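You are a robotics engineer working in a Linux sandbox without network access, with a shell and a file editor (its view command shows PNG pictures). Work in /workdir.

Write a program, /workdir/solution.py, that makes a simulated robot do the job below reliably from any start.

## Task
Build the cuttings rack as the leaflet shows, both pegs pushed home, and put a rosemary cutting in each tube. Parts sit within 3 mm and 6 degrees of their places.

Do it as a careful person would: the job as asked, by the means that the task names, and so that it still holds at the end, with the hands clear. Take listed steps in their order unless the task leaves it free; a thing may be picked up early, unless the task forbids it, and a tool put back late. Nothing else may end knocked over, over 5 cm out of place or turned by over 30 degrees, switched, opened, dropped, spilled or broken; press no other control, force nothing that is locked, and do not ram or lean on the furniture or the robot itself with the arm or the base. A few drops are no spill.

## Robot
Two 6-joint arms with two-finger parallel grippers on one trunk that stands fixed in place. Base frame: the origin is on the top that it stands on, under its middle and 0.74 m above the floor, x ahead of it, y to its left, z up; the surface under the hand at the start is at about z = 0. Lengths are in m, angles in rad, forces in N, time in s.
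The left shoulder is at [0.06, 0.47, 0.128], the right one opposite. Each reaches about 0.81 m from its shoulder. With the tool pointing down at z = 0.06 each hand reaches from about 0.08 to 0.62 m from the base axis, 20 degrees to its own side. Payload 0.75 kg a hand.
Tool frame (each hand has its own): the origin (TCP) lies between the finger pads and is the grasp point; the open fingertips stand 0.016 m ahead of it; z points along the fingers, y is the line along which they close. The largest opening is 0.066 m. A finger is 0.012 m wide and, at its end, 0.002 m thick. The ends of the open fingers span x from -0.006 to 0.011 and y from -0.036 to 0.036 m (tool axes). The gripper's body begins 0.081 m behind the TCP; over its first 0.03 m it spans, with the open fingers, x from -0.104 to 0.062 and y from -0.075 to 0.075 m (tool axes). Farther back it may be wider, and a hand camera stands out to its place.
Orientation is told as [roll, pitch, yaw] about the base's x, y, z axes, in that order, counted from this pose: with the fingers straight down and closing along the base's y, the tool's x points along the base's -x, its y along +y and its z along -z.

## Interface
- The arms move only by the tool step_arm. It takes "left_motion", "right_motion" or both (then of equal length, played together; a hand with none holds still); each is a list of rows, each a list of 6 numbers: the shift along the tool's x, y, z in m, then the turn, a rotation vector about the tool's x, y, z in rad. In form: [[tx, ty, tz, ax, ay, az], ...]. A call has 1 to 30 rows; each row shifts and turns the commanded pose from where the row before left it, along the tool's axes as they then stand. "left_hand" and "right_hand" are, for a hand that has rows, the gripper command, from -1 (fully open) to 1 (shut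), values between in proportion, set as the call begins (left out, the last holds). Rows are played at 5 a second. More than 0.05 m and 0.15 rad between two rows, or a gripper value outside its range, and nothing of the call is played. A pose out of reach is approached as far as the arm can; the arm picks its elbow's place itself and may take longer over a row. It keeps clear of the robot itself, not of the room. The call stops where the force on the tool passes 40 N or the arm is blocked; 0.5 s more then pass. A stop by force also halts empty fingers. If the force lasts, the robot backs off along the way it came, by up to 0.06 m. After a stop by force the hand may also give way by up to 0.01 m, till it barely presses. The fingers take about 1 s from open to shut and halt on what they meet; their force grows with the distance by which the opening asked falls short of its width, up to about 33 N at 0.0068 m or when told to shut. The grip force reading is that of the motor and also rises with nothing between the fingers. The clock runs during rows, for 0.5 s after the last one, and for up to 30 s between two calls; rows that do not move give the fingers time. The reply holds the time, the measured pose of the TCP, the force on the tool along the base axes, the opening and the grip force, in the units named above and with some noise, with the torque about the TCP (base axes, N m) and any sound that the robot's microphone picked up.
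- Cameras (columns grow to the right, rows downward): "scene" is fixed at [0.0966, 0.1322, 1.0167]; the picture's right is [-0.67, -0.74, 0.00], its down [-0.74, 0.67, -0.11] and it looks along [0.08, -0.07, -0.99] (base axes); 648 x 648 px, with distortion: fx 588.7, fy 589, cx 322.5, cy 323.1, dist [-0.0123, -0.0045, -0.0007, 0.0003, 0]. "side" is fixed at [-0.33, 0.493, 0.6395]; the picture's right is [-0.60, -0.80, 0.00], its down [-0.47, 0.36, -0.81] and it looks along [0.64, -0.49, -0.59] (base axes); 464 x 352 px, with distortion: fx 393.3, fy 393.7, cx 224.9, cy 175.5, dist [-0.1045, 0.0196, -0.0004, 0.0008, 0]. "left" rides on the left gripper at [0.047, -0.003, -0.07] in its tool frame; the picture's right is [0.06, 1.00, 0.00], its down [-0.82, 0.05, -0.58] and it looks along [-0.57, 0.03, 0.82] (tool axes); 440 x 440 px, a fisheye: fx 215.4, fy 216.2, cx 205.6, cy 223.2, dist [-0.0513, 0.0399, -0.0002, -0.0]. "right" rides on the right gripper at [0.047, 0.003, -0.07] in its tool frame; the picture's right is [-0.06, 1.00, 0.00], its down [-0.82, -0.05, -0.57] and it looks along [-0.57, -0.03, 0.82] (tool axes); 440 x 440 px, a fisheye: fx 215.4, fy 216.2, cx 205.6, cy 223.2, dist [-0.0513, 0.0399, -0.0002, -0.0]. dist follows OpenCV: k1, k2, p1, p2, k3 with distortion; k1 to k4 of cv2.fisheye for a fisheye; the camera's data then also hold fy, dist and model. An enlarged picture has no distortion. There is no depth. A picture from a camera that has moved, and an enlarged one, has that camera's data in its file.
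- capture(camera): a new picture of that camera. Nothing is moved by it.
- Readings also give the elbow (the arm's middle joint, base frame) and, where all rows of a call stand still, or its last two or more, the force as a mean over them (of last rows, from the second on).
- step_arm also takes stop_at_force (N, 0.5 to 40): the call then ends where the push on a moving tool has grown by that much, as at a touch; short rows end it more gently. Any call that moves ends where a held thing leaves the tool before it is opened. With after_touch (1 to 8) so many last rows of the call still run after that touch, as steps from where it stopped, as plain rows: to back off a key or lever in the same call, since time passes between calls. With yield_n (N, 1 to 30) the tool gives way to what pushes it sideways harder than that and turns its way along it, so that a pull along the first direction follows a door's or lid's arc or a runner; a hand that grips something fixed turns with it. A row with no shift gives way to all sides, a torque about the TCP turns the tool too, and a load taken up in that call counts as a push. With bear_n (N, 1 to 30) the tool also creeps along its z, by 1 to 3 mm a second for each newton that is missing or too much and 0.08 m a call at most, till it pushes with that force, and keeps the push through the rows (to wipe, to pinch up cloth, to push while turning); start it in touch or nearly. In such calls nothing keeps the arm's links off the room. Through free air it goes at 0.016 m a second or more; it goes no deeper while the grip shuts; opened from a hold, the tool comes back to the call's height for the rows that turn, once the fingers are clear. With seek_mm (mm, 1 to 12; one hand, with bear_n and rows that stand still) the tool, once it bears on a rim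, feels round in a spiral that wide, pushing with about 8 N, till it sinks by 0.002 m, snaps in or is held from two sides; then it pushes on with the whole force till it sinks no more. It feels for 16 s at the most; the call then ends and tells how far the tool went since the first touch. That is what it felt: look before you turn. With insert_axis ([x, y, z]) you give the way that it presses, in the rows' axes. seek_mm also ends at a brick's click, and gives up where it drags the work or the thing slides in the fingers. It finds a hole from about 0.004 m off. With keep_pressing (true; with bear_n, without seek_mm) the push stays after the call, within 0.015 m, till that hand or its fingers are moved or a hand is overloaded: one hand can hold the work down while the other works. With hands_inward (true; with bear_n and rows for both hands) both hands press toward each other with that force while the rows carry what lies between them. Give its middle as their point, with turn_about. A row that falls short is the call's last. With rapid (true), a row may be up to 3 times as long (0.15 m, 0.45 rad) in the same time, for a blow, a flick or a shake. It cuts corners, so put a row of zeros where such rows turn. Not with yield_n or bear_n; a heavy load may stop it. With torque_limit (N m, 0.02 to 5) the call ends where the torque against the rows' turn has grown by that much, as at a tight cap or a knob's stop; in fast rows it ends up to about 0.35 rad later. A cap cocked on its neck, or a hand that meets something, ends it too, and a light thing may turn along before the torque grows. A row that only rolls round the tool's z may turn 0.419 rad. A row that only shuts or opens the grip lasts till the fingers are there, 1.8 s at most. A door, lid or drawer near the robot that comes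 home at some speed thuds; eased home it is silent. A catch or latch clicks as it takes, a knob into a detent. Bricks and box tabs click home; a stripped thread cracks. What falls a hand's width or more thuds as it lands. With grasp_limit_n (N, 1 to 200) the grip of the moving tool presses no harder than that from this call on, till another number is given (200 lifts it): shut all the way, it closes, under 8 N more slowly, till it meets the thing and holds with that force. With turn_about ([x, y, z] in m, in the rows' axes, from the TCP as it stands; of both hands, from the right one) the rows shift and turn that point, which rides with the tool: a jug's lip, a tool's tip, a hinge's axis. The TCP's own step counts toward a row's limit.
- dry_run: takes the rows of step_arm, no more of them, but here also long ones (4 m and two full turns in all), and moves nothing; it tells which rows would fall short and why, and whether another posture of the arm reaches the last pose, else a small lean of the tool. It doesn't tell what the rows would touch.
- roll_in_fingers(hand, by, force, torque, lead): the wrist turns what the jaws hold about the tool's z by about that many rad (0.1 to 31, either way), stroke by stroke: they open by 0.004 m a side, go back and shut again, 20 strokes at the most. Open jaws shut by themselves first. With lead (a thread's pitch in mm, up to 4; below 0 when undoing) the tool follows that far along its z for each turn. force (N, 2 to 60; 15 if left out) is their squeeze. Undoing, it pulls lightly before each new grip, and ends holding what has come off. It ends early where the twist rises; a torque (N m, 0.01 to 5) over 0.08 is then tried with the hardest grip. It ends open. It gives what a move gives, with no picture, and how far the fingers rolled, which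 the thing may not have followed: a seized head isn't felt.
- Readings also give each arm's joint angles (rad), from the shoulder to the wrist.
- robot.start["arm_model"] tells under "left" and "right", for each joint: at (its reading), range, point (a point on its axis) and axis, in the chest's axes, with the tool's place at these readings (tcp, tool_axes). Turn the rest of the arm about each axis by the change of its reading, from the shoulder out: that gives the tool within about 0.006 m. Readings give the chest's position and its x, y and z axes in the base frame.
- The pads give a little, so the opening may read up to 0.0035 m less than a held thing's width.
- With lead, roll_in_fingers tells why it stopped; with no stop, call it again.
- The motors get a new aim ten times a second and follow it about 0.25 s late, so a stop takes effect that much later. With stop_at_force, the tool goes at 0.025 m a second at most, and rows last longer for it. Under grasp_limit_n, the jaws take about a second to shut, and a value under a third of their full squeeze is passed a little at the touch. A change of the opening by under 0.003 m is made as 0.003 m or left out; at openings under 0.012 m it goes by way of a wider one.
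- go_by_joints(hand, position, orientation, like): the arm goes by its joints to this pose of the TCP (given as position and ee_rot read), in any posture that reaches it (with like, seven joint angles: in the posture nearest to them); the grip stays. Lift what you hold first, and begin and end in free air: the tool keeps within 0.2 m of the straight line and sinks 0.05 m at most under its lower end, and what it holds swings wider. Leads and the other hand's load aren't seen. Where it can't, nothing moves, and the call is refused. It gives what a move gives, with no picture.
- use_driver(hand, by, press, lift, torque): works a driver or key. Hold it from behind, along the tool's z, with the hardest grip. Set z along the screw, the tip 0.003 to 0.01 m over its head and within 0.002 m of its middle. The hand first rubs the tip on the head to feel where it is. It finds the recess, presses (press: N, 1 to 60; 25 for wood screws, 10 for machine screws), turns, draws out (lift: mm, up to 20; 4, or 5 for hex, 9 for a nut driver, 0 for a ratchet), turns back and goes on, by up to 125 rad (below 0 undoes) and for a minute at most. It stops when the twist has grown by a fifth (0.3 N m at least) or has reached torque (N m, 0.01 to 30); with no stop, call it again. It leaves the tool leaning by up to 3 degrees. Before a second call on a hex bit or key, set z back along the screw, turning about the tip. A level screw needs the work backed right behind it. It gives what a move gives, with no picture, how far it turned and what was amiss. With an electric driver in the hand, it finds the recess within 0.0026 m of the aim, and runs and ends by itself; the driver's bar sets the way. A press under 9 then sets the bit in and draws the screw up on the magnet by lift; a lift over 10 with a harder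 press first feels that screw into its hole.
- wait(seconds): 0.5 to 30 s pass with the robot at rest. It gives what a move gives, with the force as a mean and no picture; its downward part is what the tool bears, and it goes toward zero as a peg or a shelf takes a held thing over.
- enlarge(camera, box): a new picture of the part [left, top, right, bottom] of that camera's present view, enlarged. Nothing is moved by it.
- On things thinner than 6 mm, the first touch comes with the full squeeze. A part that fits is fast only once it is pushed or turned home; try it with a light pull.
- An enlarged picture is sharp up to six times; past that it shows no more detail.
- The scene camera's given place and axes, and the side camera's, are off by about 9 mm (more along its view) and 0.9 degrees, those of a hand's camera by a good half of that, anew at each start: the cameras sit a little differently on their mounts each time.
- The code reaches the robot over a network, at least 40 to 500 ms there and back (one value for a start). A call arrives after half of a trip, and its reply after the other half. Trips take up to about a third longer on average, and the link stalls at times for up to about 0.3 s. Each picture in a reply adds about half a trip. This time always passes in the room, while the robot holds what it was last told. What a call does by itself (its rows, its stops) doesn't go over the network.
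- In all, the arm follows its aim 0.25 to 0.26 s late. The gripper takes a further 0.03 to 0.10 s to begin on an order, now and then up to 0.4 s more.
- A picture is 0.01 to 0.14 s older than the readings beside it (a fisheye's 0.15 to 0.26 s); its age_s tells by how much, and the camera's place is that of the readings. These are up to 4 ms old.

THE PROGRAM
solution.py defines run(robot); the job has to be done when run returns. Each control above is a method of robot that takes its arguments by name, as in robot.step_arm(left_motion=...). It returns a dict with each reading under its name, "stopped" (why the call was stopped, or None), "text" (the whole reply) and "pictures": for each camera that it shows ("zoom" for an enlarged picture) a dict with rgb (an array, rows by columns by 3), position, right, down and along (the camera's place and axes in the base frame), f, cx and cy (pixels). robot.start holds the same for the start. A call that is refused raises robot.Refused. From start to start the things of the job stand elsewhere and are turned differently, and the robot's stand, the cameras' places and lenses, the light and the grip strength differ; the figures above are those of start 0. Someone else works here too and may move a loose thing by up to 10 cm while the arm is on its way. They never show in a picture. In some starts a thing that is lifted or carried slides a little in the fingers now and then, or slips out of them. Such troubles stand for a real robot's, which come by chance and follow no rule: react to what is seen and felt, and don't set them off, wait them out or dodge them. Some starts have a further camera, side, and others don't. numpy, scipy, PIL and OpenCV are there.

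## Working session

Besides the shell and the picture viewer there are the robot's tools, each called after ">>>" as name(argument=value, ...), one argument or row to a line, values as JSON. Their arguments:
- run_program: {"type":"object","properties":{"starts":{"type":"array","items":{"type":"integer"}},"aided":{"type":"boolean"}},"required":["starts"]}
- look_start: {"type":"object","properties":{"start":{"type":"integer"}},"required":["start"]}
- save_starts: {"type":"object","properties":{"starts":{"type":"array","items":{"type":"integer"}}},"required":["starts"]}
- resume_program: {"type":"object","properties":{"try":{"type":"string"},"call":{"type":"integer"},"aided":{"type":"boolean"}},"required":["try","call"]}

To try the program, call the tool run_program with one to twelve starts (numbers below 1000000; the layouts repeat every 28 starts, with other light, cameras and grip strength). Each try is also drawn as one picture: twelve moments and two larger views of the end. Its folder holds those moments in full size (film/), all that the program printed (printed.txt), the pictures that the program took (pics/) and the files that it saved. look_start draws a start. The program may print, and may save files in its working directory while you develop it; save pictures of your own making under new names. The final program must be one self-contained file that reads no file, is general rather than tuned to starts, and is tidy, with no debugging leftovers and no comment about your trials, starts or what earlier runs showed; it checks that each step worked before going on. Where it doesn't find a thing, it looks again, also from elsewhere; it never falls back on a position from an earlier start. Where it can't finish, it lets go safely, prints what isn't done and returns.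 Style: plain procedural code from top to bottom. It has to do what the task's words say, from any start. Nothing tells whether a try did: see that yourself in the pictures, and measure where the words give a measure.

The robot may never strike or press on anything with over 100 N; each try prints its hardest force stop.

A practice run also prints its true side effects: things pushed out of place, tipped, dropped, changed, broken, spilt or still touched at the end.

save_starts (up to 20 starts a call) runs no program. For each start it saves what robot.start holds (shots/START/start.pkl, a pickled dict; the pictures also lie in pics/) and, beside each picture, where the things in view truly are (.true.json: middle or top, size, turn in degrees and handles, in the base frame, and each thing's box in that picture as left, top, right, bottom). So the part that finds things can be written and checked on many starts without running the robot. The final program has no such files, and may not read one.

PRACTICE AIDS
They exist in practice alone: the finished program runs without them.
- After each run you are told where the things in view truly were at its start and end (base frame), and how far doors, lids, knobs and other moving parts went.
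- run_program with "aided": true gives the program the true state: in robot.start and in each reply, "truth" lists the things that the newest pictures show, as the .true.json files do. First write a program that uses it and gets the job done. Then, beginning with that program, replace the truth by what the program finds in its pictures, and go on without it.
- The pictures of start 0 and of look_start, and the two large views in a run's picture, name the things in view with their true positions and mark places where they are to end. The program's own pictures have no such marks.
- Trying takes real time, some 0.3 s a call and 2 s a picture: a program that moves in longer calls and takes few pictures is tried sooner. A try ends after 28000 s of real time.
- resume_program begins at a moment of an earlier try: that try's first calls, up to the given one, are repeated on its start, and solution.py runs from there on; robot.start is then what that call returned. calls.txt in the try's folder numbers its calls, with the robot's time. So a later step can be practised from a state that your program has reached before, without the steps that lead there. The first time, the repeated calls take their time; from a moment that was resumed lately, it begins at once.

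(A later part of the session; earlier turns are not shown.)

```bash
cd /workdir; ls; wc -l src/*; cat mk.sh; cat src/p1*.py src/p2*.py
```

```text
a1.py
a2.py
a3.py
a4.py
a5.py
a6.py
a7.py
b1.py
b10.py
b11.py
b12.py
b2.py
b3.py
b4.py
b5.py
b6.py
b7.py
b8.py
b9.py
c1.py
c10.py
c11.py
c2.py
c3.py
c4.py
c5.py
c6.py
c7.py
c8.py
c9.py
cal13.pkl
cmp.py
dev
dims.py
fing.pkl
fr.pkl
lib.py
mk.sh
mkres.py
mos.py
pics
runs
shots
show.py
solution.py
src
start0
tr.py
v
w13.pkl
  152 src/p1_geometry.py
  145 src/p2_shapes.py
  197 src/p3_pictures.py
  179 src/p4_motion.py
   46 src/p5_looking.py
  200 src/p6_finding.py
  131 src/p7_calibrating.py
  121 src/p8_planning.py
  162 src/p9_handling.py
   41 src/pz_main.py
 1374 total
cd /workdir; cat src/p*.py dev/rec.py > solution.py; python -c "import ast;ast.parse(open('solution.py').read())"
"""Builds the cuttings rack and plants it: uprights, rail, pegs, tubes, cuttings.

Parts are found by fitting their edges to the pictures. Each arm is first calibrated against the things on the
table. Every part is then looked at, gripped, measured in the fingers, set in and looked at again.
Poses are 4 x 4 matrices in the base frame. Every part goes into its place along its own -z.
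"""
from types import SimpleNamespace as Record

import cv2
import numpy as np
from scipy.ndimage import distance_transform_edt, map_coordinates
from scipy.spatial import ConvexHull
from scipy.spatial.transform import Rotation

MM = 0.001
UP = np.array([0.0, 0.0, 1.0])


class Setback(Exception):
    """A step did not work out; the message says how."""


# ---------------------------------------------------------------- poses

def rx(a):
    c, s = np.cos(a), np.sin(a)
    return np.array([[1, 0, 0], [0, c, -s], [0, s, c]])


def ry(a):
    c, s = np.cos(a), np.sin(a)
    return np.array([[c, 0, s], [0, 1, 0], [-s, 0, c]])


def rz(a):
    c, s = np.cos(a), np.sin(a)
    return np.array([[c, -s, 0], [s, c, 0], [0, 0, 1]])


def rot(vector):
    return cv2.Rodrigues(np.asarray(vector, float))[0]


def rotvec(R):
    return Rotation.from_matrix(R).as_rotvec()


def pose(R=np.eye(3), p=(0, 0, 0)):
    T = np.eye(4)
    T[:3, :3], T[:3, 3] = R, p
    return T


def inv(T):
    return pose(T[:3, :3].T, -T[:3, :3].T @ T[:3, 3])


def apply(T, points):
    return np.asarray(points) @ T[:3, :3].T + T[:3, 3]


def shifted(T, by):
    return pose(T[:3, :3], T[:3, 3] + by)


def small(change):
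    """The pose for a shift and a rotation vector."""
    return pose(rot(change[3:]), change[:3])


def between(A, B, share):
    turn = rot(share * rotvec(A[:3, :3].T @ B[:3, :3]))
    return pose(A[:3, :3] @ turn, A[:3, 3] + share * (B[:3, 3] - A[:3, 3]))


def norm(v):
    return np.linalg.norm(v, axis=-1)


def unit(v):
    return np.asarray(v) / norm(v)[..., None]


def heading(T):
    return np.arctan2(T[1, 0], T[0, 0])


def angle(a, b):
    return np.arccos(np.clip(np.dot(a, b), -1, 1))


# ---------------------------------------------------------------- arm kinematics

DOWN = np.diag([-1.0, 1.0, -1.0])
UPPER_ARM, FOREARM, HAND, CRANK = np.hypot(0.3, 0.06), 0.3, 0.1997, np.arctan2(0.06, 0.3)
JOINT_LOW = np.array([-2.9, -1.7, 0.26, -2.9, 0.12, -2.92])
JOINT_HIGH = np.array([2.9, 1.12, 2.9, 2.9, 2.09, 2.92])
ARM_ERRORS = np.array([0.015, 0.015, 0.015, 0.03, 0.03, 0.04] + [0.008] * 3 + [0.015] * 3 + [0.002] * 3 + [0.006] * 3)


def chain(arm, q):
    """Tool pose, joint axes and a point on each axis, for an arm without errors."""
    s, turned = arm.side, rz(arm.side * q[0])
    elbow = arm.shoulder + turned @ ry(q[1] + CRANK)[:, 2] * UPPER_ARM
    fore = turned @ ry(q[1] + q[2])
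    wrist = elbow + fore[:, 2] * FOREARM
    rolled = fore @ rz(s * q[3])
    R = rolled @ ry(q[4]) @ rz(s * q[5])
    axes = np.array([s * UP, turned[:, 1], turned[:, 1], s * fore[:, 2], rolled[:, 1], s * R[:, 2]])
    return pose(R, wrist + R[:, 2] * HAND), axes, np.array([arm.shoulder, arm.shoulder, elbow, wrist, wrist, wrist])


def plain_joints(arm, T):
    """Joint angles for a tool pose, elbow up, for an arm without errors."""
    s, wrist = arm.side, T[:3, 3] - T[:3, 2] * HAND - arm.shoulder
    reach = norm(wrist)
    heading, lean = np.arctan2(wrist[1], wrist[0]), np.arctan2(np.hypot(*wrist[:2]), wrist[2])
    upper = lean - np.arccos(np.clip((UPPER_ARM ** 2 + reach ** 2 - FOREARM ** 2) / (2 * UPPER_ARM * reach), -1, 1))
    fore = lean + np.arccos(np.clip((FOREARM ** 2 + reach ** 2 - UPPER_ARM ** 2) / (2 * FOREARM * reach), -1, 1))
    M = (rz(heading) @ ry(fore)).T @ T[:3, :3]
    return np.array([s * heading, upper - CRANK, fore - upper + CRANK, s * np.arctan2(M[1, 2], M[0, 2]),
                     np.arccos(np.clip(M[2, 2], -1, 1)), s * np.arctan2(M[2, 1], -M[2, 0])])


def tool_pose(arm, q=None, errors=None):
    """Where the tool truly is; the errors are those of the joints, of the arm's stand and of its flange."""
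    q, errors = arm.q if q is None else q, arm.errors if errors is None else errors
    return small(errors[6:12]) @ chain(arm, q + errors[:6])[0] @ small(errors[12:])


def joints_for(arm, T):
    """The joint readings at which the tool truly is at T, or None out of reach."""
    q = plain_joints(arm, inv(small(arm.errors[6:12])) @ T @ inv(small(arm.errors[12:])))
    q_read = q - arm.errors[:6]
    return q_read if q[2] > JOINT_LOW[2] and (q_read > JOINT_LOW).all() and (q_read < JOINT_HIGH).all() else None


def strain(q):
    """How awkward a posture is: stretched, folded, wrist straight, wrist bent or twisted far."""
    over = np.maximum(0, [1.0 - q[2], q[2] - 2.3, 0.8 - q[4], q[4] - 1.8, abs(q[3]) - 1.0, abs(q[5]) - 2.0])
    return over ** 2 @ [4, 4, 4, 6, 0.5, 1.5] + 0.03 * (q[3] ** 2 + q[5] ** 2)


def lead(arm, q, way):
    """How far the command must lie beyond q against sag and friction; way is each joint's direction, -1 to 1."""
    T, axes, points = chain(arm, q)
    lever = (np.cross(T[:3, 3] - 0.13 * T[:3, 2] - points, -UP) * axes).sum(1)
    sag = np.array([0, 0.0053, 0.0185, 0, -0.001, 0]) - lever * [0, 0.0617, 0.0782, 0.12, 0.014, 0]
    friction = np.array([0.0029, 0.0056, -0.0027, 0.0034, 0.0048, 0.0034]) + np.abs(lever) * [0, 0.029, 0.032, 0, 0, 0]
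    return sag + way * np.maximum(friction, 0.002)


# ---------------------------------------------------------------- shapes

def loft(sections, at=(0, 0, 0), turn=np.eye(3)):
    """Rings of corners from sections in mm, each (z, radius) or (z, half x, half y)."""
    a = np.linspace(0, 2 * np.pi, 32, endpoint=False)
    circle, square = np.column_stack([np.cos(a), np.sin(a)]), np.array([[1, 1], [-1, 1], [-1, -1], [1, -1]])
    rings = [np.insert((circle if len(size) == 1 else square) * np.array(size, float), 2, z, 1) for z, *size in sections]
    return [(ring @ turn.T + at) * MM for ring in rings]


def hulls(lofts):
    """The convex pieces of lofts, each as the equations of its faces."""
    return [np.unique(ConvexHull(np.vstack([a, b])).equations.round(7), axis=0)
            for rings in lofts for a, b in zip(rings, rings[1:]) if norm(a.mean(0) - b.mean(0)) > 1e-6]


def outside(pieces, points):
    """About how far the points lie outside the nearest convex piece; below zero inside."""
    return np.min([(points @ faces[:, :3].T + faces[:, 3]).max(-1) for faces in pieces], 0)


def along_lines(lines, step):
    """Points spread along the lines, and the lines' directions there."""
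    points, ways = [np.zeros((0, 3))], [np.zeros((0, 3))]
    for a, b in lines:
        count = max(1, round(norm(b - a) / (step * max(1, norm(b - a) / 0.06) ** 0.5)))
        points.append(a + (np.arange(count)[:, None] + 0.5) / count * (b - a))
        ways.append(np.tile(unit(b - a), (count, 1)))
    return np.vstack(points), np.vstack(ways)


def lump(*lofts):
    """A shape that is only in the way, of sight or of the arm."""
    corners = np.vstack([ring for rings in lofts for ring in rings])
    return Record(solids=hulls(lofts), holes=[], corners=corners, low=corners.min(0), high=corners.max(0))


def make_shape(solids, holes=(), soft=(), step=0.003):
    """A shape with points on its sharp edges; soft lofts take room but show no edges."""
    shape, lines, flanks = lump(*solids, *soft), [], []
    for k, rings in enumerate([*solids, *holes]):
        edges = [(ring[i - 1], ring[i]) for ring in rings for i in range(len(ring))]
        for a, b in zip(rings, rings[1:]):
            if len(a) == 4:
                edges += zip(a, b)
            elif k < len(solids) and b[0, 2] - a[0, 2] > 0.003:
                flanks.append((a[0, 0], a[0, 2], b[0, 0], b[0, 2]))
        lines += [(a, b) for a, b in edges if len(rings[0]) > 4 or norm(b - a) > 0.0045]
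    points, ways = along_lines(lines, step)
    across, a = unit(np.cross(ways, [0.31, 0.57, 0.76])), np.linspace(0, 2 * np.pi, 36, endpoint=False)[:, None, None]
    around = points + 0.0004 * (across * np.cos(a) + np.cross(ways, across) * np.sin(a))
    shape.holes, shape.flanks = hulls(holes), flanks
    filled = ((outside(hulls(solids), around) < 0) & (outside(shape.holes, around) > 0 if holes else True)).sum(0)
    sharp = (filled > 2) & (filled < 34) & (np.abs(filled - 18) >= 3)
    shape.points, shape.ways = points[sharp], ways[sharp]
    return shape


def plate(half_x, half_y, top, floor, pits):
    """A block with pits (x, y, size) sunk into it from above."""
    return make_shape([loft([(0, half_x, half_y), (top, half_x, half_y)])],
                      [loft([(z, *size) for z in (floor, top, top + 1)], (x, y, 0)) for x, y, *size in pits])


SLOTS, SOCKETS, STOCK = (-125, 125), (-78, -26, 26, 78), (-90, -30, 30, 90)
RACK_PITS = [(x, 0, 8.4, 15.4) for x in SLOTS] + [(x, 0, 13.4) for x in SOCKETS]
PEG_HOLE = 97.1
SHAPES = {
    "base": plate(150, 45, 24, 8, RACK_PITS),
    "rail": plate(150, 25, 16, 0, RACK_PITS),
    "tube holder": plate(56, 120, 40, 4, [(-30, y, 13.5) for y in STOCK]),
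    "cutting holder": plate(56, 120, 50, 4, [(30, y, 11.5) for y in STOCK]),
    "upright": make_shape(
        [loft([(0, 6.1, 13.1), (3, 8, 15), (16, 8, 15), (16, 8, 23), (76, 8, 23), (76, 8, 15), (110, 8, 15),
               (113, 6.1, 13.1)])],
        [loft([(z, 4.35, 4.35) for z in (-16, -15, 15, 16)], (0, 0, PEG_HOLE), rx(np.pi / 2))], step=0.002),
    "peg": make_shape([loft([(-52, 2.5, 2.5), (-49.5, 3.9, 3.9), (0, 3.9, 3.9), (0, 10, 10), (26.5, 10, 10),
                             (28, 8.5, 8.5)])], step=0.0015),
    "tube": make_shape([loft([(0, 10), (2.5, 12.5), (125, 12.5)])], [loft([(3, 11), (125, 11), (126, 11)])]),
    "cutting": make_shape([loft([(-10, 8.5), (-6, 9.9), (0, 9.9), (0, 14.5), (13.2, 14.5), (14, 13.7)]),
                           loft([(-44, 1.4), (-10, 1.4)])], soft=[loft([(14, 8), (35, 11), (53, 5)])], step=0.002),
}
MAST = lump(loft([(0, 58), (35, 58), (35, 28), (700, 28)]))
ARM_STAND = lump(loft([(0, 100), (25, 100), (25, 70), (160, 70)]))

# One finger as rings of corners (its inner face at y = 0), and the balls (x, y, z, radius) that enclose the gripper.
FINGER = [np.array([[x1, y, z], [x0, y, z], [x0, 0, z], [x1, 0, z]]) * MM
          for z, x0, x1, y in ((16, -2.5, 9.5, 2), (-16, -12.5, 14, 17), (-52, -27, 27, 23), (-81, -27, 27, 23))]
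FINGER_SHAPE = lump(FINGER)
FINGER_POINTS = np.array([a + t * (b - a) for near, far, count in zip(FINGER, FINGER[1:], (7, 4, 2))
                          for a, b in zip([*near, near[:2].mean(0), near[2:].mean(0)],
                                          [*far, far[:2].mean(0), far[2:].mean(0)])
                          for t in np.arange(count) / count])
GRIPPER_BALLS = MM * np.array(
    [(x, y, -98, 19) for x in (-14, 14) for y in (-59, -30, 0, 30, 59)] + [(0, 0, z, 45) for z in (-130, -165, -200)]
    + [(-82, 0, -106, 31), (-48, 0, -108, 26), (50, 0, -74, 17), (38, 0, -92, 17)])
MIRROR = pose(np.diag([1.0, -1.0, 1.0]))


def finger_poses(tool, opening):
    return [tool @ side @ pose(p=(0, opening / 2, 0)) for side in (np.eye(4), MIRROR)]


def fingertip_shape(opening):
    """The outline of both fingertips as the hand's camera sees it."""
    line = MM * np.array([(-9, 2.2, -6), (-1.1, -0.1, 16), (8.75, -0.1, 16), (8.75, 1.55, 16), (12.3, 13.2, -6)])
    lines = [pair for T in finger_poses(np.eye(4), opening) for pair in zip(apply(T, line), apply(T, line[1:]))]
    points, ways = along_lines(lines, 0.001)
    return Record(points=points, ways=ways, flanks=[], solids=[], holes=[], low=points.min(0), high=points.max(0))


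def crossing(faces, points, way):
    """Where rays enter and leave a convex piece."""
    rate = way @ faces[:, :3].T
    at = -(points @ faces[:, :3].T + faces[:, 3]) / np.where(np.abs(rate) < 1e-9, 1e-9, rate)
    return np.where(rate <= -1e-9, at, -9).max(1), np.where(rate > -1e-9, at, 9).min(1)


def hidden(shape, points, eye, skin):
    """Which points lie behind more than skin of the shape; all in the shape's frame."""
    way, middle, out = unit(eye - points), (shape.low + shape.high) / 2, np.zeros(len(points), bool)
    near = norm(np.cross(middle - points, way)) < norm(shape.high - middle)
    if near.any():
        points, way = points[near], way[near]
        gaps = [crossing(faces, points, way) for faces in shape.holes]
        for faces in shape.solids:
            enter, leave = crossing(faces, points, way)
            enter, leave = np.maximum(enter, 0), np.minimum(leave, norm(eye - points))
            hollow = sum(np.maximum(0, np.minimum(leave, b) - np.maximum(enter, a)) for a, b in gaps)
            out[near] |= leave - enter - hollow > skin
    return out


def outline(shape, eye):
    """Points and directions on the sharp edges and on the flanks of round parts, as seen from the eye."""
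    lines = []
    for r0, z0, r1, z1 in shape.flanks:
        cosine = (r0 + (r1 - r0) * (eye[2] - z0) / (z1 - z0)) / (np.hypot(*eye[:2]) + 1e-9)
        for side in (1, -1) if abs(cosine) < 1 else ():
            out = rz(np.arctan2(eye[1], eye[0]) + side * np.arccos(cosine))[:, 0]
            lines.append((out * r0 + UP * z0, out * r1 + UP * z1))
    points, ways = along_lines(lines, 0.0015)
    return np.vstack([shape.points, points]), np.vstack([shape.ways, ways])
```

```bash
cd /workdir; cat src/p3*.py src/p4*.py
```

```text
# ---------------------------------------------------------------- pictures and edge fitting

def make_picture(data):
    """A picture with its lens and its camera's given pose; blinds are the (shape, pose) that ride in front of it."""
    u, _, v = np.linalg.svd(np.column_stack([data["right"], data["down"], data["along"]]))
    return Record(rgb=data["rgb"], focus=np.array([data["f"], data.get("fy", data["f"])]),
                  centre=np.array([data["cx"], data["cy"]]), model=data.get("model"), dist=data.get("dist"),
                  camera=pose(u @ v, data["position"]), blinds=[], cache={})


def to_pixel(pic, X):
    """Pixels of points that are given in the camera's frame."""
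    k = pic.dist
    if pic.model == "fisheye":
        r = norm(X[..., :2])[..., None] + 1e-12
        t = np.arctan2(r, X[..., 2:])
        flat = X[..., :2] / r * t * np.polyval([k[3], k[2], k[1], k[0], 1], t * t)
    else:
        flat = X[..., :2] / np.maximum(X[..., 2:], 1e-6)
        if pic.model:
            flat = flat * np.polyval([k[4], k[1], k[0], 1], np.minimum(norm(flat)[..., None] ** 2, 2))
    return flat * pic.focus + pic.centre


def project(pic, points):
    return to_pixel(pic, apply(inv(pic.camera), points))


def on_plane(pic, pixel, z):
    """The point at height z that shows at a pixel."""
    flat = (np.asarray(pixel, float) - pic.centre) / pic.focus
    t = norm(flat) + 1e-9
    ray = pic.camera[:3, :3] @ (np.append(flat / t * np.sin(t), np.cos(t)) if pic.model == "fisheye" else [*flat, 1])
    return pic.camera[:3, 3] + ray * (z - pic.camera[2, 3]) / min(ray[2], -0.01)


def in_picture(pic, pixels, margin=4):
    inside = ((pixels > margin) & (pixels < np.array(pic.rgb.shape[1::-1]) - 1 - margin)).all(-1)
    return inside & (norm(pixels - pic.centre) < 1.04 * pic.focus[0]) if pic.model == "fisheye" else inside


def sample(image, pixels):
    grid = np.asarray(pixels, np.float32)
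    return cv2.remap(image, grid[..., 0], grid[..., 1], cv2.INTER_LINEAR, borderMode=cv2.BORDER_REPLICATE)


def cut_out(pic, point, radius, pixel_size=0.0):
    """The part of a picture around a point, scaled down where its pixels are finer than pixel_size there."""
    per_metre = pic.focus[0] / norm(point - pic.camera[:3, 3])
    middle, half, size = project(pic, point), 1.3 * radius * per_metre, np.array(pic.rgb.shape[1::-1])
    low, high = np.clip(middle - half, 0, size - 16).astype(int), np.clip(middle + half, 16, size).astype(int)
    rgb = pic.rgb[low[1]:max(high[1], low[1] + 16), low[0]:max(high[0], low[0] + 16)]
    scale = 1 / max(1.0, pixel_size * per_metre)
    rgb = cv2.resize(rgb, None, fx=scale, fy=scale, interpolation=cv2.INTER_AREA)
    return Record(**{**vars(pic), "rgb": rgb, "focus": pic.focus * scale,
                     "centre": (pic.centre - low + 0.5) * scale - 0.5, "cache": {}})


def tone(pic):
    """The picture with even contrast in light and shade, and its colours stressed."""
    if "tone" not in pic.cache:
        value = np.sqrt(pic.rgb.astype(np.float32) + 6)
        value *= 10 / np.percentile(value, 75)
        grey = value.mean(2, keepdims=True)
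        pic.cache["tone"] = cv2.GaussianBlur(grey, (0, 0), 0.6)[..., None] + 2.5 * cv2.GaussianBlur(value - grey, (0, 0), 1)
    return pic.cache["tone"]


def edge_maps(pic, blur):
    """For eight directions, how much of an edge across that direction lies within about blur pixels."""
    if "edges" not in pic.cache:
        gx, gy = (cv2.Sobel(tone(pic), cv2.CV_32F, *order, scale=0.125) for order in ((1, 0), (0, 1)))
        xx, xy, yy = ((a * b).mean(2) for a, b in ((gx, gx), (gx, gy), (gy, gy)))
        pic.cache["edges"] = []
        for c, s in [(float(np.cos(a)), float(np.sin(a))) for a in np.arange(8) * np.pi / 8]:
            across = np.maximum(xx * c * c + 2 * xy * c * s + yy * s * s, 0)
            edge = np.maximum(np.sqrt(across) - 1.7 * np.sqrt(np.maximum(xx + yy - across, 0)), 0) ** 2
            pic.cache["edges"].append(edge / (edge + 0.04))
    if pic.cache.get("blur") != blur:
        disc = cv2.getStructuringElement(cv2.MORPH_ELLIPSE, (2 * (blur // 2) + 1,) * 2)
        maps = [cv2.GaussianBlur(cv2.dilate(edges, disc), (0, 0), 0.6 * blur) for edges in pic.cache["edges"]]
        pic.cache.update(blur=blur, maps=np.array(maps))
    return pic.cache["maps"]


def in_sight(pic, points, others):
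    """Which points the picture shows, with neither the fingers nor the other things in the way."""
    seen = in_picture(pic, project(pic, points))
    for shape, T in [*((blind, pic.camera @ at) for blind, at in pic.blinds), *others]:
        seen &= ~hidden(shape, apply(inv(T), points), apply(inv(T), pic.camera[:3, 3]), 0.002)
    return seen


def visible_edges(pic, camera, shape, T, others):
    """The edge points of the shape at T that the camera sees: the points, their pixels and the edges' normals."""
    points, ways = outline(shape, apply(inv(T), camera[:3, 3]))
    seen = inv(camera) @ T
    X = apply(seen, points)
    pixels = to_pixel(pic, X)
    along = to_pixel(pic, apply(seen, points + 1e-4 * ways)) - pixels
    keep = np.flatnonzero((X[:, 2] > 0.01) & in_picture(pic, pixels) & (norm(along) > 2.5e-5 * pic.focus[0] / norm(X)))
    blinds = [(blind, camera @ at) for blind, at in pic.blinds]
    for other, at in [(shape, T), *blinds, *others]:
        skin = 0.0004 if at is T else 0.002
        keep = keep[~hidden(other, apply(inv(at) @ T, points[keep]), apply(inv(at), camera[:3, 3]), skin)]
    return points[keep], pixels[keep], unit(along[keep])[:, ::-1] * [1, -1]


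def direction_index(normals):
    return np.round(np.arctan2(normals[:, 1], normals[:, 0]) * 8 / np.pi).astype(int) % 8


def linearise(views, place, x):
    """The visible edges of each view (picture, shape, things in the way), and how their pixels move with x.

    place(x) gives the camera's and the shape's pose for each view; x counts in units of its expected spread.
    """
    moved, found = [place(x + 0.01 * change) for change in np.eye(len(x))], []
    for k, ((pic, shape, others), (camera, T)) in enumerate(zip(views, place(x))):
        points, pixels, normals = visible_edges(pic, camera, shape, T, others)
        if len(points):
            slope = [(to_pixel(pic, apply(inv(m[k][0]) @ m[k][1], points)) - pixels) / 0.01 for m in moved]
            found.append(Record(pic=pic, pixels=pixels, normals=normals, slope=np.stack(slope, -1)))
    return found


def search(views, place, x, count=1200):
    """Coarse fit: a shrinking cloud of guesses is scored against ever sharper edge maps."""
    rng, found = np.random.default_rng(0), linearise(views, place, x)
    total = sum(len(edges.pixels) for edges in found)
    if total < 15:
        return x
    for edges in found:
        keep = np.linspace(0, len(edges.pixels) - 1, int(np.ceil(len(edges.pixels) * min(1, 300 / total)))).astype(int)
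        edges.pixels, edges.slope, edges.index = edges.pixels[keep], edges.slope[keep], direction_index(edges.normals[keep])
    slope = np.vstack([edges.slope for edges in found])
    gains, axes = np.linalg.eigh(np.einsum("nij,nik->jk", slope, slope) / len(slope))
    cloud = best = np.vstack([np.zeros(len(x)), rng.normal(size=(3 * count, len(x)))])
    for blur in [b for b in (8, 5, 5, 3, 3, 2, 2, 1, 1) if b <= max(1, np.sqrt(gains.sum()) / 2.5)]:
        score = -0.002 * ((cloud + x) ** 2).sum(1)
        for edges in found:
            maps = edge_maps(edges.pic, blur)
            at = edges.pixels + 0.5 + (cloud @ edges.slope.reshape(-1, len(x)).T).reshape(len(cloud), -1, 2)
            at = np.clip(at, 0, np.array(maps.shape[:0:-1]) - 1).astype(int)
            score += maps[edges.index, at[..., 1], at[..., 0]].sum(1) / len(slope)
        best = cloud[np.argsort(-score)[:count // 30]]
        jitter = rng.normal(size=(count, len(x))) * np.minimum(0.7 * blur / np.sqrt(np.abs(gains) + 1e-9), 0.5) @ axes.T
        cloud = np.vstack([best, best[rng.integers(len(best), size=count)] + jitter * rng.uniform(0.3, 1.2, (count, 1))])
    return x + best[0]


def contrasts(image, edges, steps):
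    """How fast an image changes at the steps along each edge point's normal."""
    normals = edges.normals[:, None]
    line = edges.pixels[:, None] + np.r_[steps[0] - 0.5, steps, steps[-1] + 0.5][:, None] * normals
    profile = sum(sample(image, line + aside * normals[..., ::-1] * [1, -1]) for aside in (-1.5, 0, 1.5)) / 3
    contrast = np.sqrt(((profile[:, 2:] - profile[:, :-2]) ** 2).mean(2))
    a, b, c = contrast[:, :-2], contrast[:, 1:-1], contrast[:, 2:]
    return ((b >= a) & (b > c)) * b, steps[1:-1] + np.clip(0.25 * (a - c) / np.minimum(a - 2 * b + c, -1e-9), -1, 1)


def edge_offsets(edges, window):
    """Along each normal: how far off the likeliest edge within the window lies, and its strength.

    The edge is picked by tone, then located in linear light, where blur does not shift it.
    """
    if "linear" not in edges.pic.cache:
        edges.pic.cache["linear"] = cv2.GaussianBlur((edges.pic.rgb / np.float32(255)) ** 2, (0, 0), 0.6)
    steps, rows = np.arange(-np.ceil(2 * window) - 1, np.ceil(2 * window) + 1.5, 0.5), np.arange(len(edges.pixels))
    strength, rough = contrasts(tone(edges.pic), edges, steps)
    best = (strength / (strength + 0.4) * np.exp(-0.5 * (steps[1:-1] / window) ** 2)).argmax(1)
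    peak, fine = contrasts(edges.pic.cache["linear"], edges, steps)
    rough = rough[rows, best]
    peak *= np.abs(fine - rough[:, None]) < 1
    return np.where(peak.max(1) > 0, fine[rows, peak.argmax(1)], rough), strength[rows, best]


def polish(views, place, x, windows=(3, 2, 1.5, 1.0)):
    """Fine fit by robust least squares. Gives x, its covariance and the share of the edges that truly show."""
    result = Record(x=x, covariance=np.eye(len(x)), support=0.0, count=0)
    for window in windows:
        found = linearise(views, place, x)
        if not found:
            break
        A = np.vstack([np.einsum("ni,nij->nj", edges.normals, edges.slope) for edges in found])
        offset, strength = np.hstack([edge_offsets(edges, window) for edges in found])
        step = np.zeros(len(x))
        for _ in range(4):
            weight = strength ** 2 / (strength ** 2 + 0.03) / (1 + ((offset - A @ step) / (0.6 * window)) ** 2) ** 2 / 2.25
            covariance = np.linalg.inv((A.T * weight) @ A + np.eye(len(x)))
            step = covariance @ (A.T @ (weight * offset) - x)
        x = x + step
        support = np.mean(strength ** 2 / (strength ** 2 + 0.02) * np.exp(-((offset - A @ step) / 0.9) ** 2))
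        result = Record(x=x, covariance=covariance, support=support, count=len(offset))
    return result


# ---------------------------------------------------------------- keeping clear

WIDEST = 0.066
GRID_LOW, GRID_STEP, GRID_SIZE = np.array([0.18, -0.6, 0.005]), 0.01, (55, 115, 29)


def standing(job, but=()):
    """The parts whose place on the table or in the rack is known."""
    return [part for part in job.parts if part.state in ("loose", "set") and not any(part is other for other in but)]


def solids(job, but=()):
    return [(part.shape, part.pose) for part in standing(job, but)]


def arm_balls(arm, q, opening, load=None):
    """Balls (x, y, z, radius) that cover the arm; load is a held part's shape and its pose in the tool."""
    tool, (shoulder, _, elbow, wrist, *_) = tool_pose(arm, q), chain(arm, q)[2]
    points = [apply(T, FINGER_POINTS) for T in finger_poses(tool, opening)]
    if load:
        points.append(apply(tool @ load[1], np.vstack([load[0].points[::12], load[0].corners[::7]])))
    links = np.vstack([np.linspace(shoulder, elbow, 8)[5:], np.linspace(elbow, wrist, 8)[1:-1]])
    return np.vstack([np.insert(np.vstack(points), 3, 0, 1), np.insert(links, 3, 0.035, 1),
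                      np.column_stack([apply(tool, GRIPPER_BALLS[:, :3]), GRIPPER_BALLS[:, 3]])])


def gaps(job, balls, but=()):
    """For each ball, its distance from the table, from the known things and from unknown clutter."""
    centres, radii, known = balls[:, :3], balls[:, 3], np.full(len(balls), 0.03)
    fixed = [(MAST, np.eye(4))] + [(ARM_STAND, pose(p=arm.shoulder * [1, 1, 0])) for arm in job.arms]
    for shape, T in solids(job, but) + fixed:
        local = apply(inv(T), centres)
        near = np.maximum(shape.low - local, local - shape.high).max(1) < radii + 0.03
        if near.any():
            known[near] = np.minimum(known[near], outside(shape.solids, local[near]) - radii[near])
    clutter = map_coordinates(job.clutter, ((centres - GRID_LOW) / GRID_STEP).T, order=1, cval=1.0) - radii
    return centres[:, 2] - radii, known, clutter


def path_length(arm, a, b):
    """How many rows a move takes at full pace."""
    A, B = chain(arm, a)[0], chain(arm, b)[0]
    return max(norm(B[:3, 3] - A[:3, 3]) / 0.036, norm(rotvec(A[:3, :3].T @ B[:3, :3])) / 0.12, np.abs(b - a).max() / 0.12)


def route(job, arm, goal):
    """Joint waypoints to the goal that keep the arm and its load clear, raised where that is needed."""
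    rng, best = np.random.default_rng(0), (np.inf, None)
    load = arm.held and (arm.held.shape, arm.in_tool)
    for trial in range(60):
        lifts = [rng.uniform([0, -0.6, -0.35, 0, -0.1, 0], [0, 0, 0.45, 0, 0.3, 0]) * min(1, trial / 15) for _ in "ab"]
        points = [arm.q] + [np.clip(q + lift, JOINT_LOW + 0.1, JOINT_HIGH) for q, lift in zip((arm.q, goal), lifts) if trial]
        legs = [(a, b, path_length(arm, a, b)) for a, b in zip(points, points[1:] + [goal])]
        cost = sum(length for _, _, length in legs)
        if cost < best[0]:
            path = [q for a, b, length in legs for q in np.linspace(a, b, int(2 * length) + 2)[1:]]
            table, known, clutter = gaps(job, np.vstack([arm_balls(arm, q, arm.opening, load) for q in path]))
            known, clutter = (gap.reshape(len(path), -1).min(1) for gap in (np.minimum(table, known), clutter))
            cost += 3e5 * (np.maximum(0, 0.022 - known) ** 2).sum() + 3e4 * (np.maximum(0, 0.02 - clutter) ** 2).sum()
            best = min(best, (cost, points[1:] + [goal]), key=lambda option: option[0])
            if cost < 1.3 * path_length(arm, arm.q, goal) + 4:
                break
    return best[1]


# ---------------------------------------------------------------- moving

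def read_pose(reply, arm):
    turn = Rotation.from_euler("xyz", reply[arm.name + "_ee_rot"]).as_matrix()
    return pose(turn @ DOWN, reply[arm.name + "_position"])


def note(job, reply):
    """Takes over the readings of a reply. The tool's pose is read more finely than the joints are."""
    for arm in job.arms:
        coarse, fine = np.delete(reply[arm.name + "_joint angles"], 2), plain_joints(arm, read_pose(reply, arm))
        arm.q = fine if np.abs(fine - coarse).max() < 0.1 else coarse
        arm.opening = reply[arm.name + "_opening"]
    return reply


def make_arm(start, name, side):
    arm = Record(name=name, side=side, shoulder=np.array([0.06, -0.47 * side, 0.128]), errors=np.zeros(18),
                 way=np.zeros(6), bias=np.zeros(6), held=None, in_tool=None, parked=False, anchored=False)
    arm.q = arm.aim = arm.command = plain_joints(arm, read_pose(start, arm))
    arm.opening = start[name + "_opening"]
    arm.mount = inv(read_pose(start, arm)) @ make_picture(start["pictures"][name]).camera
    return arm


def timed(arm, waypoints, pace):
    """One set of joint angles for each row along the waypoints, easing in and out."""
    fine = np.vstack([waypoints[:1]] + [np.linspace(a, b, 5)[1:] for a, b in zip(waypoints, waypoints[1:])])
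    marks = np.cumsum([0] + [path_length(arm, a, b) + 1e-9 for a, b in zip(fine, fine[1:])])
    count = int(marks[-1] / pace) + 3
    speed = np.minimum(np.minimum(np.arange(count) + 0.7, np.arange(count)[::-1] + 0.4) / 2, 1)
    at = np.cumsum([0, *speed]) / speed.sum() * marks[-1]
    return np.column_stack([np.interp(at, marks, column) for column in fine.T])


def rows_to(arm, command):
    """The rows that take the arm's command to new joint angles."""
    count = int(path_length(arm, arm.command, command) / 1.2) + 1
    poses = [chain(arm, q)[0] for q in np.linspace(arm.command, command, count + 1)]
    arm.command = command
    return [[*step[:3, 3].tolist(), *rotvec(step[:3, :3]).tolist()] for step in map(np.matmul, map(inv, poses), poses[1:])]


def play(job, arm, rows, **options):
    for first in range(0, len(rows), 30):
        reply = note(job, job.robot.step_arm(**{arm.name + "_motion": rows[first:first + 30]}, **options))
        if reply["stopped"]:
            arm.aim, arm.command, arm.way, arm.anchored = arm.q, arm.q, np.zeros(6), False
            raise Setback(f"the {arm.name} arm was stopped: {reply['stopped']}")


def anchor(job, arm):
    """Sets the command by an absolute pose, as rows only tell changes."""
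    command = arm.q + lead(arm, arm.q, 0)
    T = chain(arm, command)[0]
    try:
        note(job, job.robot.go_by_joints(hand=arm.name, position=T[:3, 3].tolist(),
                                         orientation=Rotation.from_matrix(T[:3, :3] @ DOWN).as_euler("xyz").tolist()))
        arm.command, arm.way, arm.bias, arm.anchored = command, np.zeros(6), np.zeros(6), True
    except job.robot.Refused:
        pass


def drive(job, arm, waypoints, pace=1.0, touching=False, **options):
    """Moves along joint waypoints. In free air, what the joints fall short by is made up for in the next move."""
    path, rows = timed(arm, [arm.aim if touching else arm.q, *waypoints], pace), []
    moving = np.abs(path - path[0]).max(0) > 0.002
    for q, ahead in zip(path, [*path[1:], path[-1]]):
        arm.way = moving * np.clip(arm.way + (ahead - q) / 0.001, -1, 1)
        rows += rows_to(arm, q + lead(arm, q, arm.way) + arm.bias)
    arm.aim, arm.parked = path[-1], False
    play(job, arm, rows + [[0.0] * 6], **options)
    if not touching:
        arm.bias = np.clip(arm.bias + 0.6 * np.abs(arm.way) * (arm.aim - arm.q), -0.04, 0.04)


def straight(arm, A, B):
    """Joint waypoints along the straight line from tool pose A to B."""
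    count = int(norm(B[:3, 3] - A[:3, 3]) / 0.015 + norm(rotvec(A[:3, :3].T @ B[:3, :3])) / 0.15) + 1
    waypoints = [joints_for(arm, between(A, B, (k + 1) / count)) for k in range(count)]
    if any(q is None or np.abs(q - last).max() > 1 for q, last in zip(waypoints, [arm.q, *waypoints])):
        raise Setback(f"the {arm.name} arm cannot follow a straight line there")
    return waypoints


def slide(job, arm, T, pace=0.4, touching=False, **options):
    """Moves the tool in a straight line."""
    drive(job, arm, straight(arm, tool_pose(arm, arm.aim if touching else arm.q), T), pace, touching, **options)


def set_fingers(job, arm, opening, **options):
    play(job, arm, [[0.0] * 6], **{arm.name + "_hand": float(1 - 2 * min(opening, WIDEST) / WIDEST)}, **options)


def park(job, arm):
    """Takes the arm out to its own side, clear of the work and of the scene camera's view."""
    if not arm.parked:
        aside = pose(rz(-0.6 * arm.side) @ DOWN, (0.25, -0.6 * arm.side, 0.32))
        drive(job, arm, route(job, arm, plain_joints(arm, aside)))
        if not arm.anchored:
            anchor(job, arm)
        arm.parked = True


def travel(job, arm, q):
    """Takes the arm to a posture through free air, once the other arm is out of the way."""
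    for other in job.arms:
        if other is not arm:
            park(job, other)
    if not arm.anchored:
        anchor(job, arm)
    drive(job, arm, route(job, arm, q))
```

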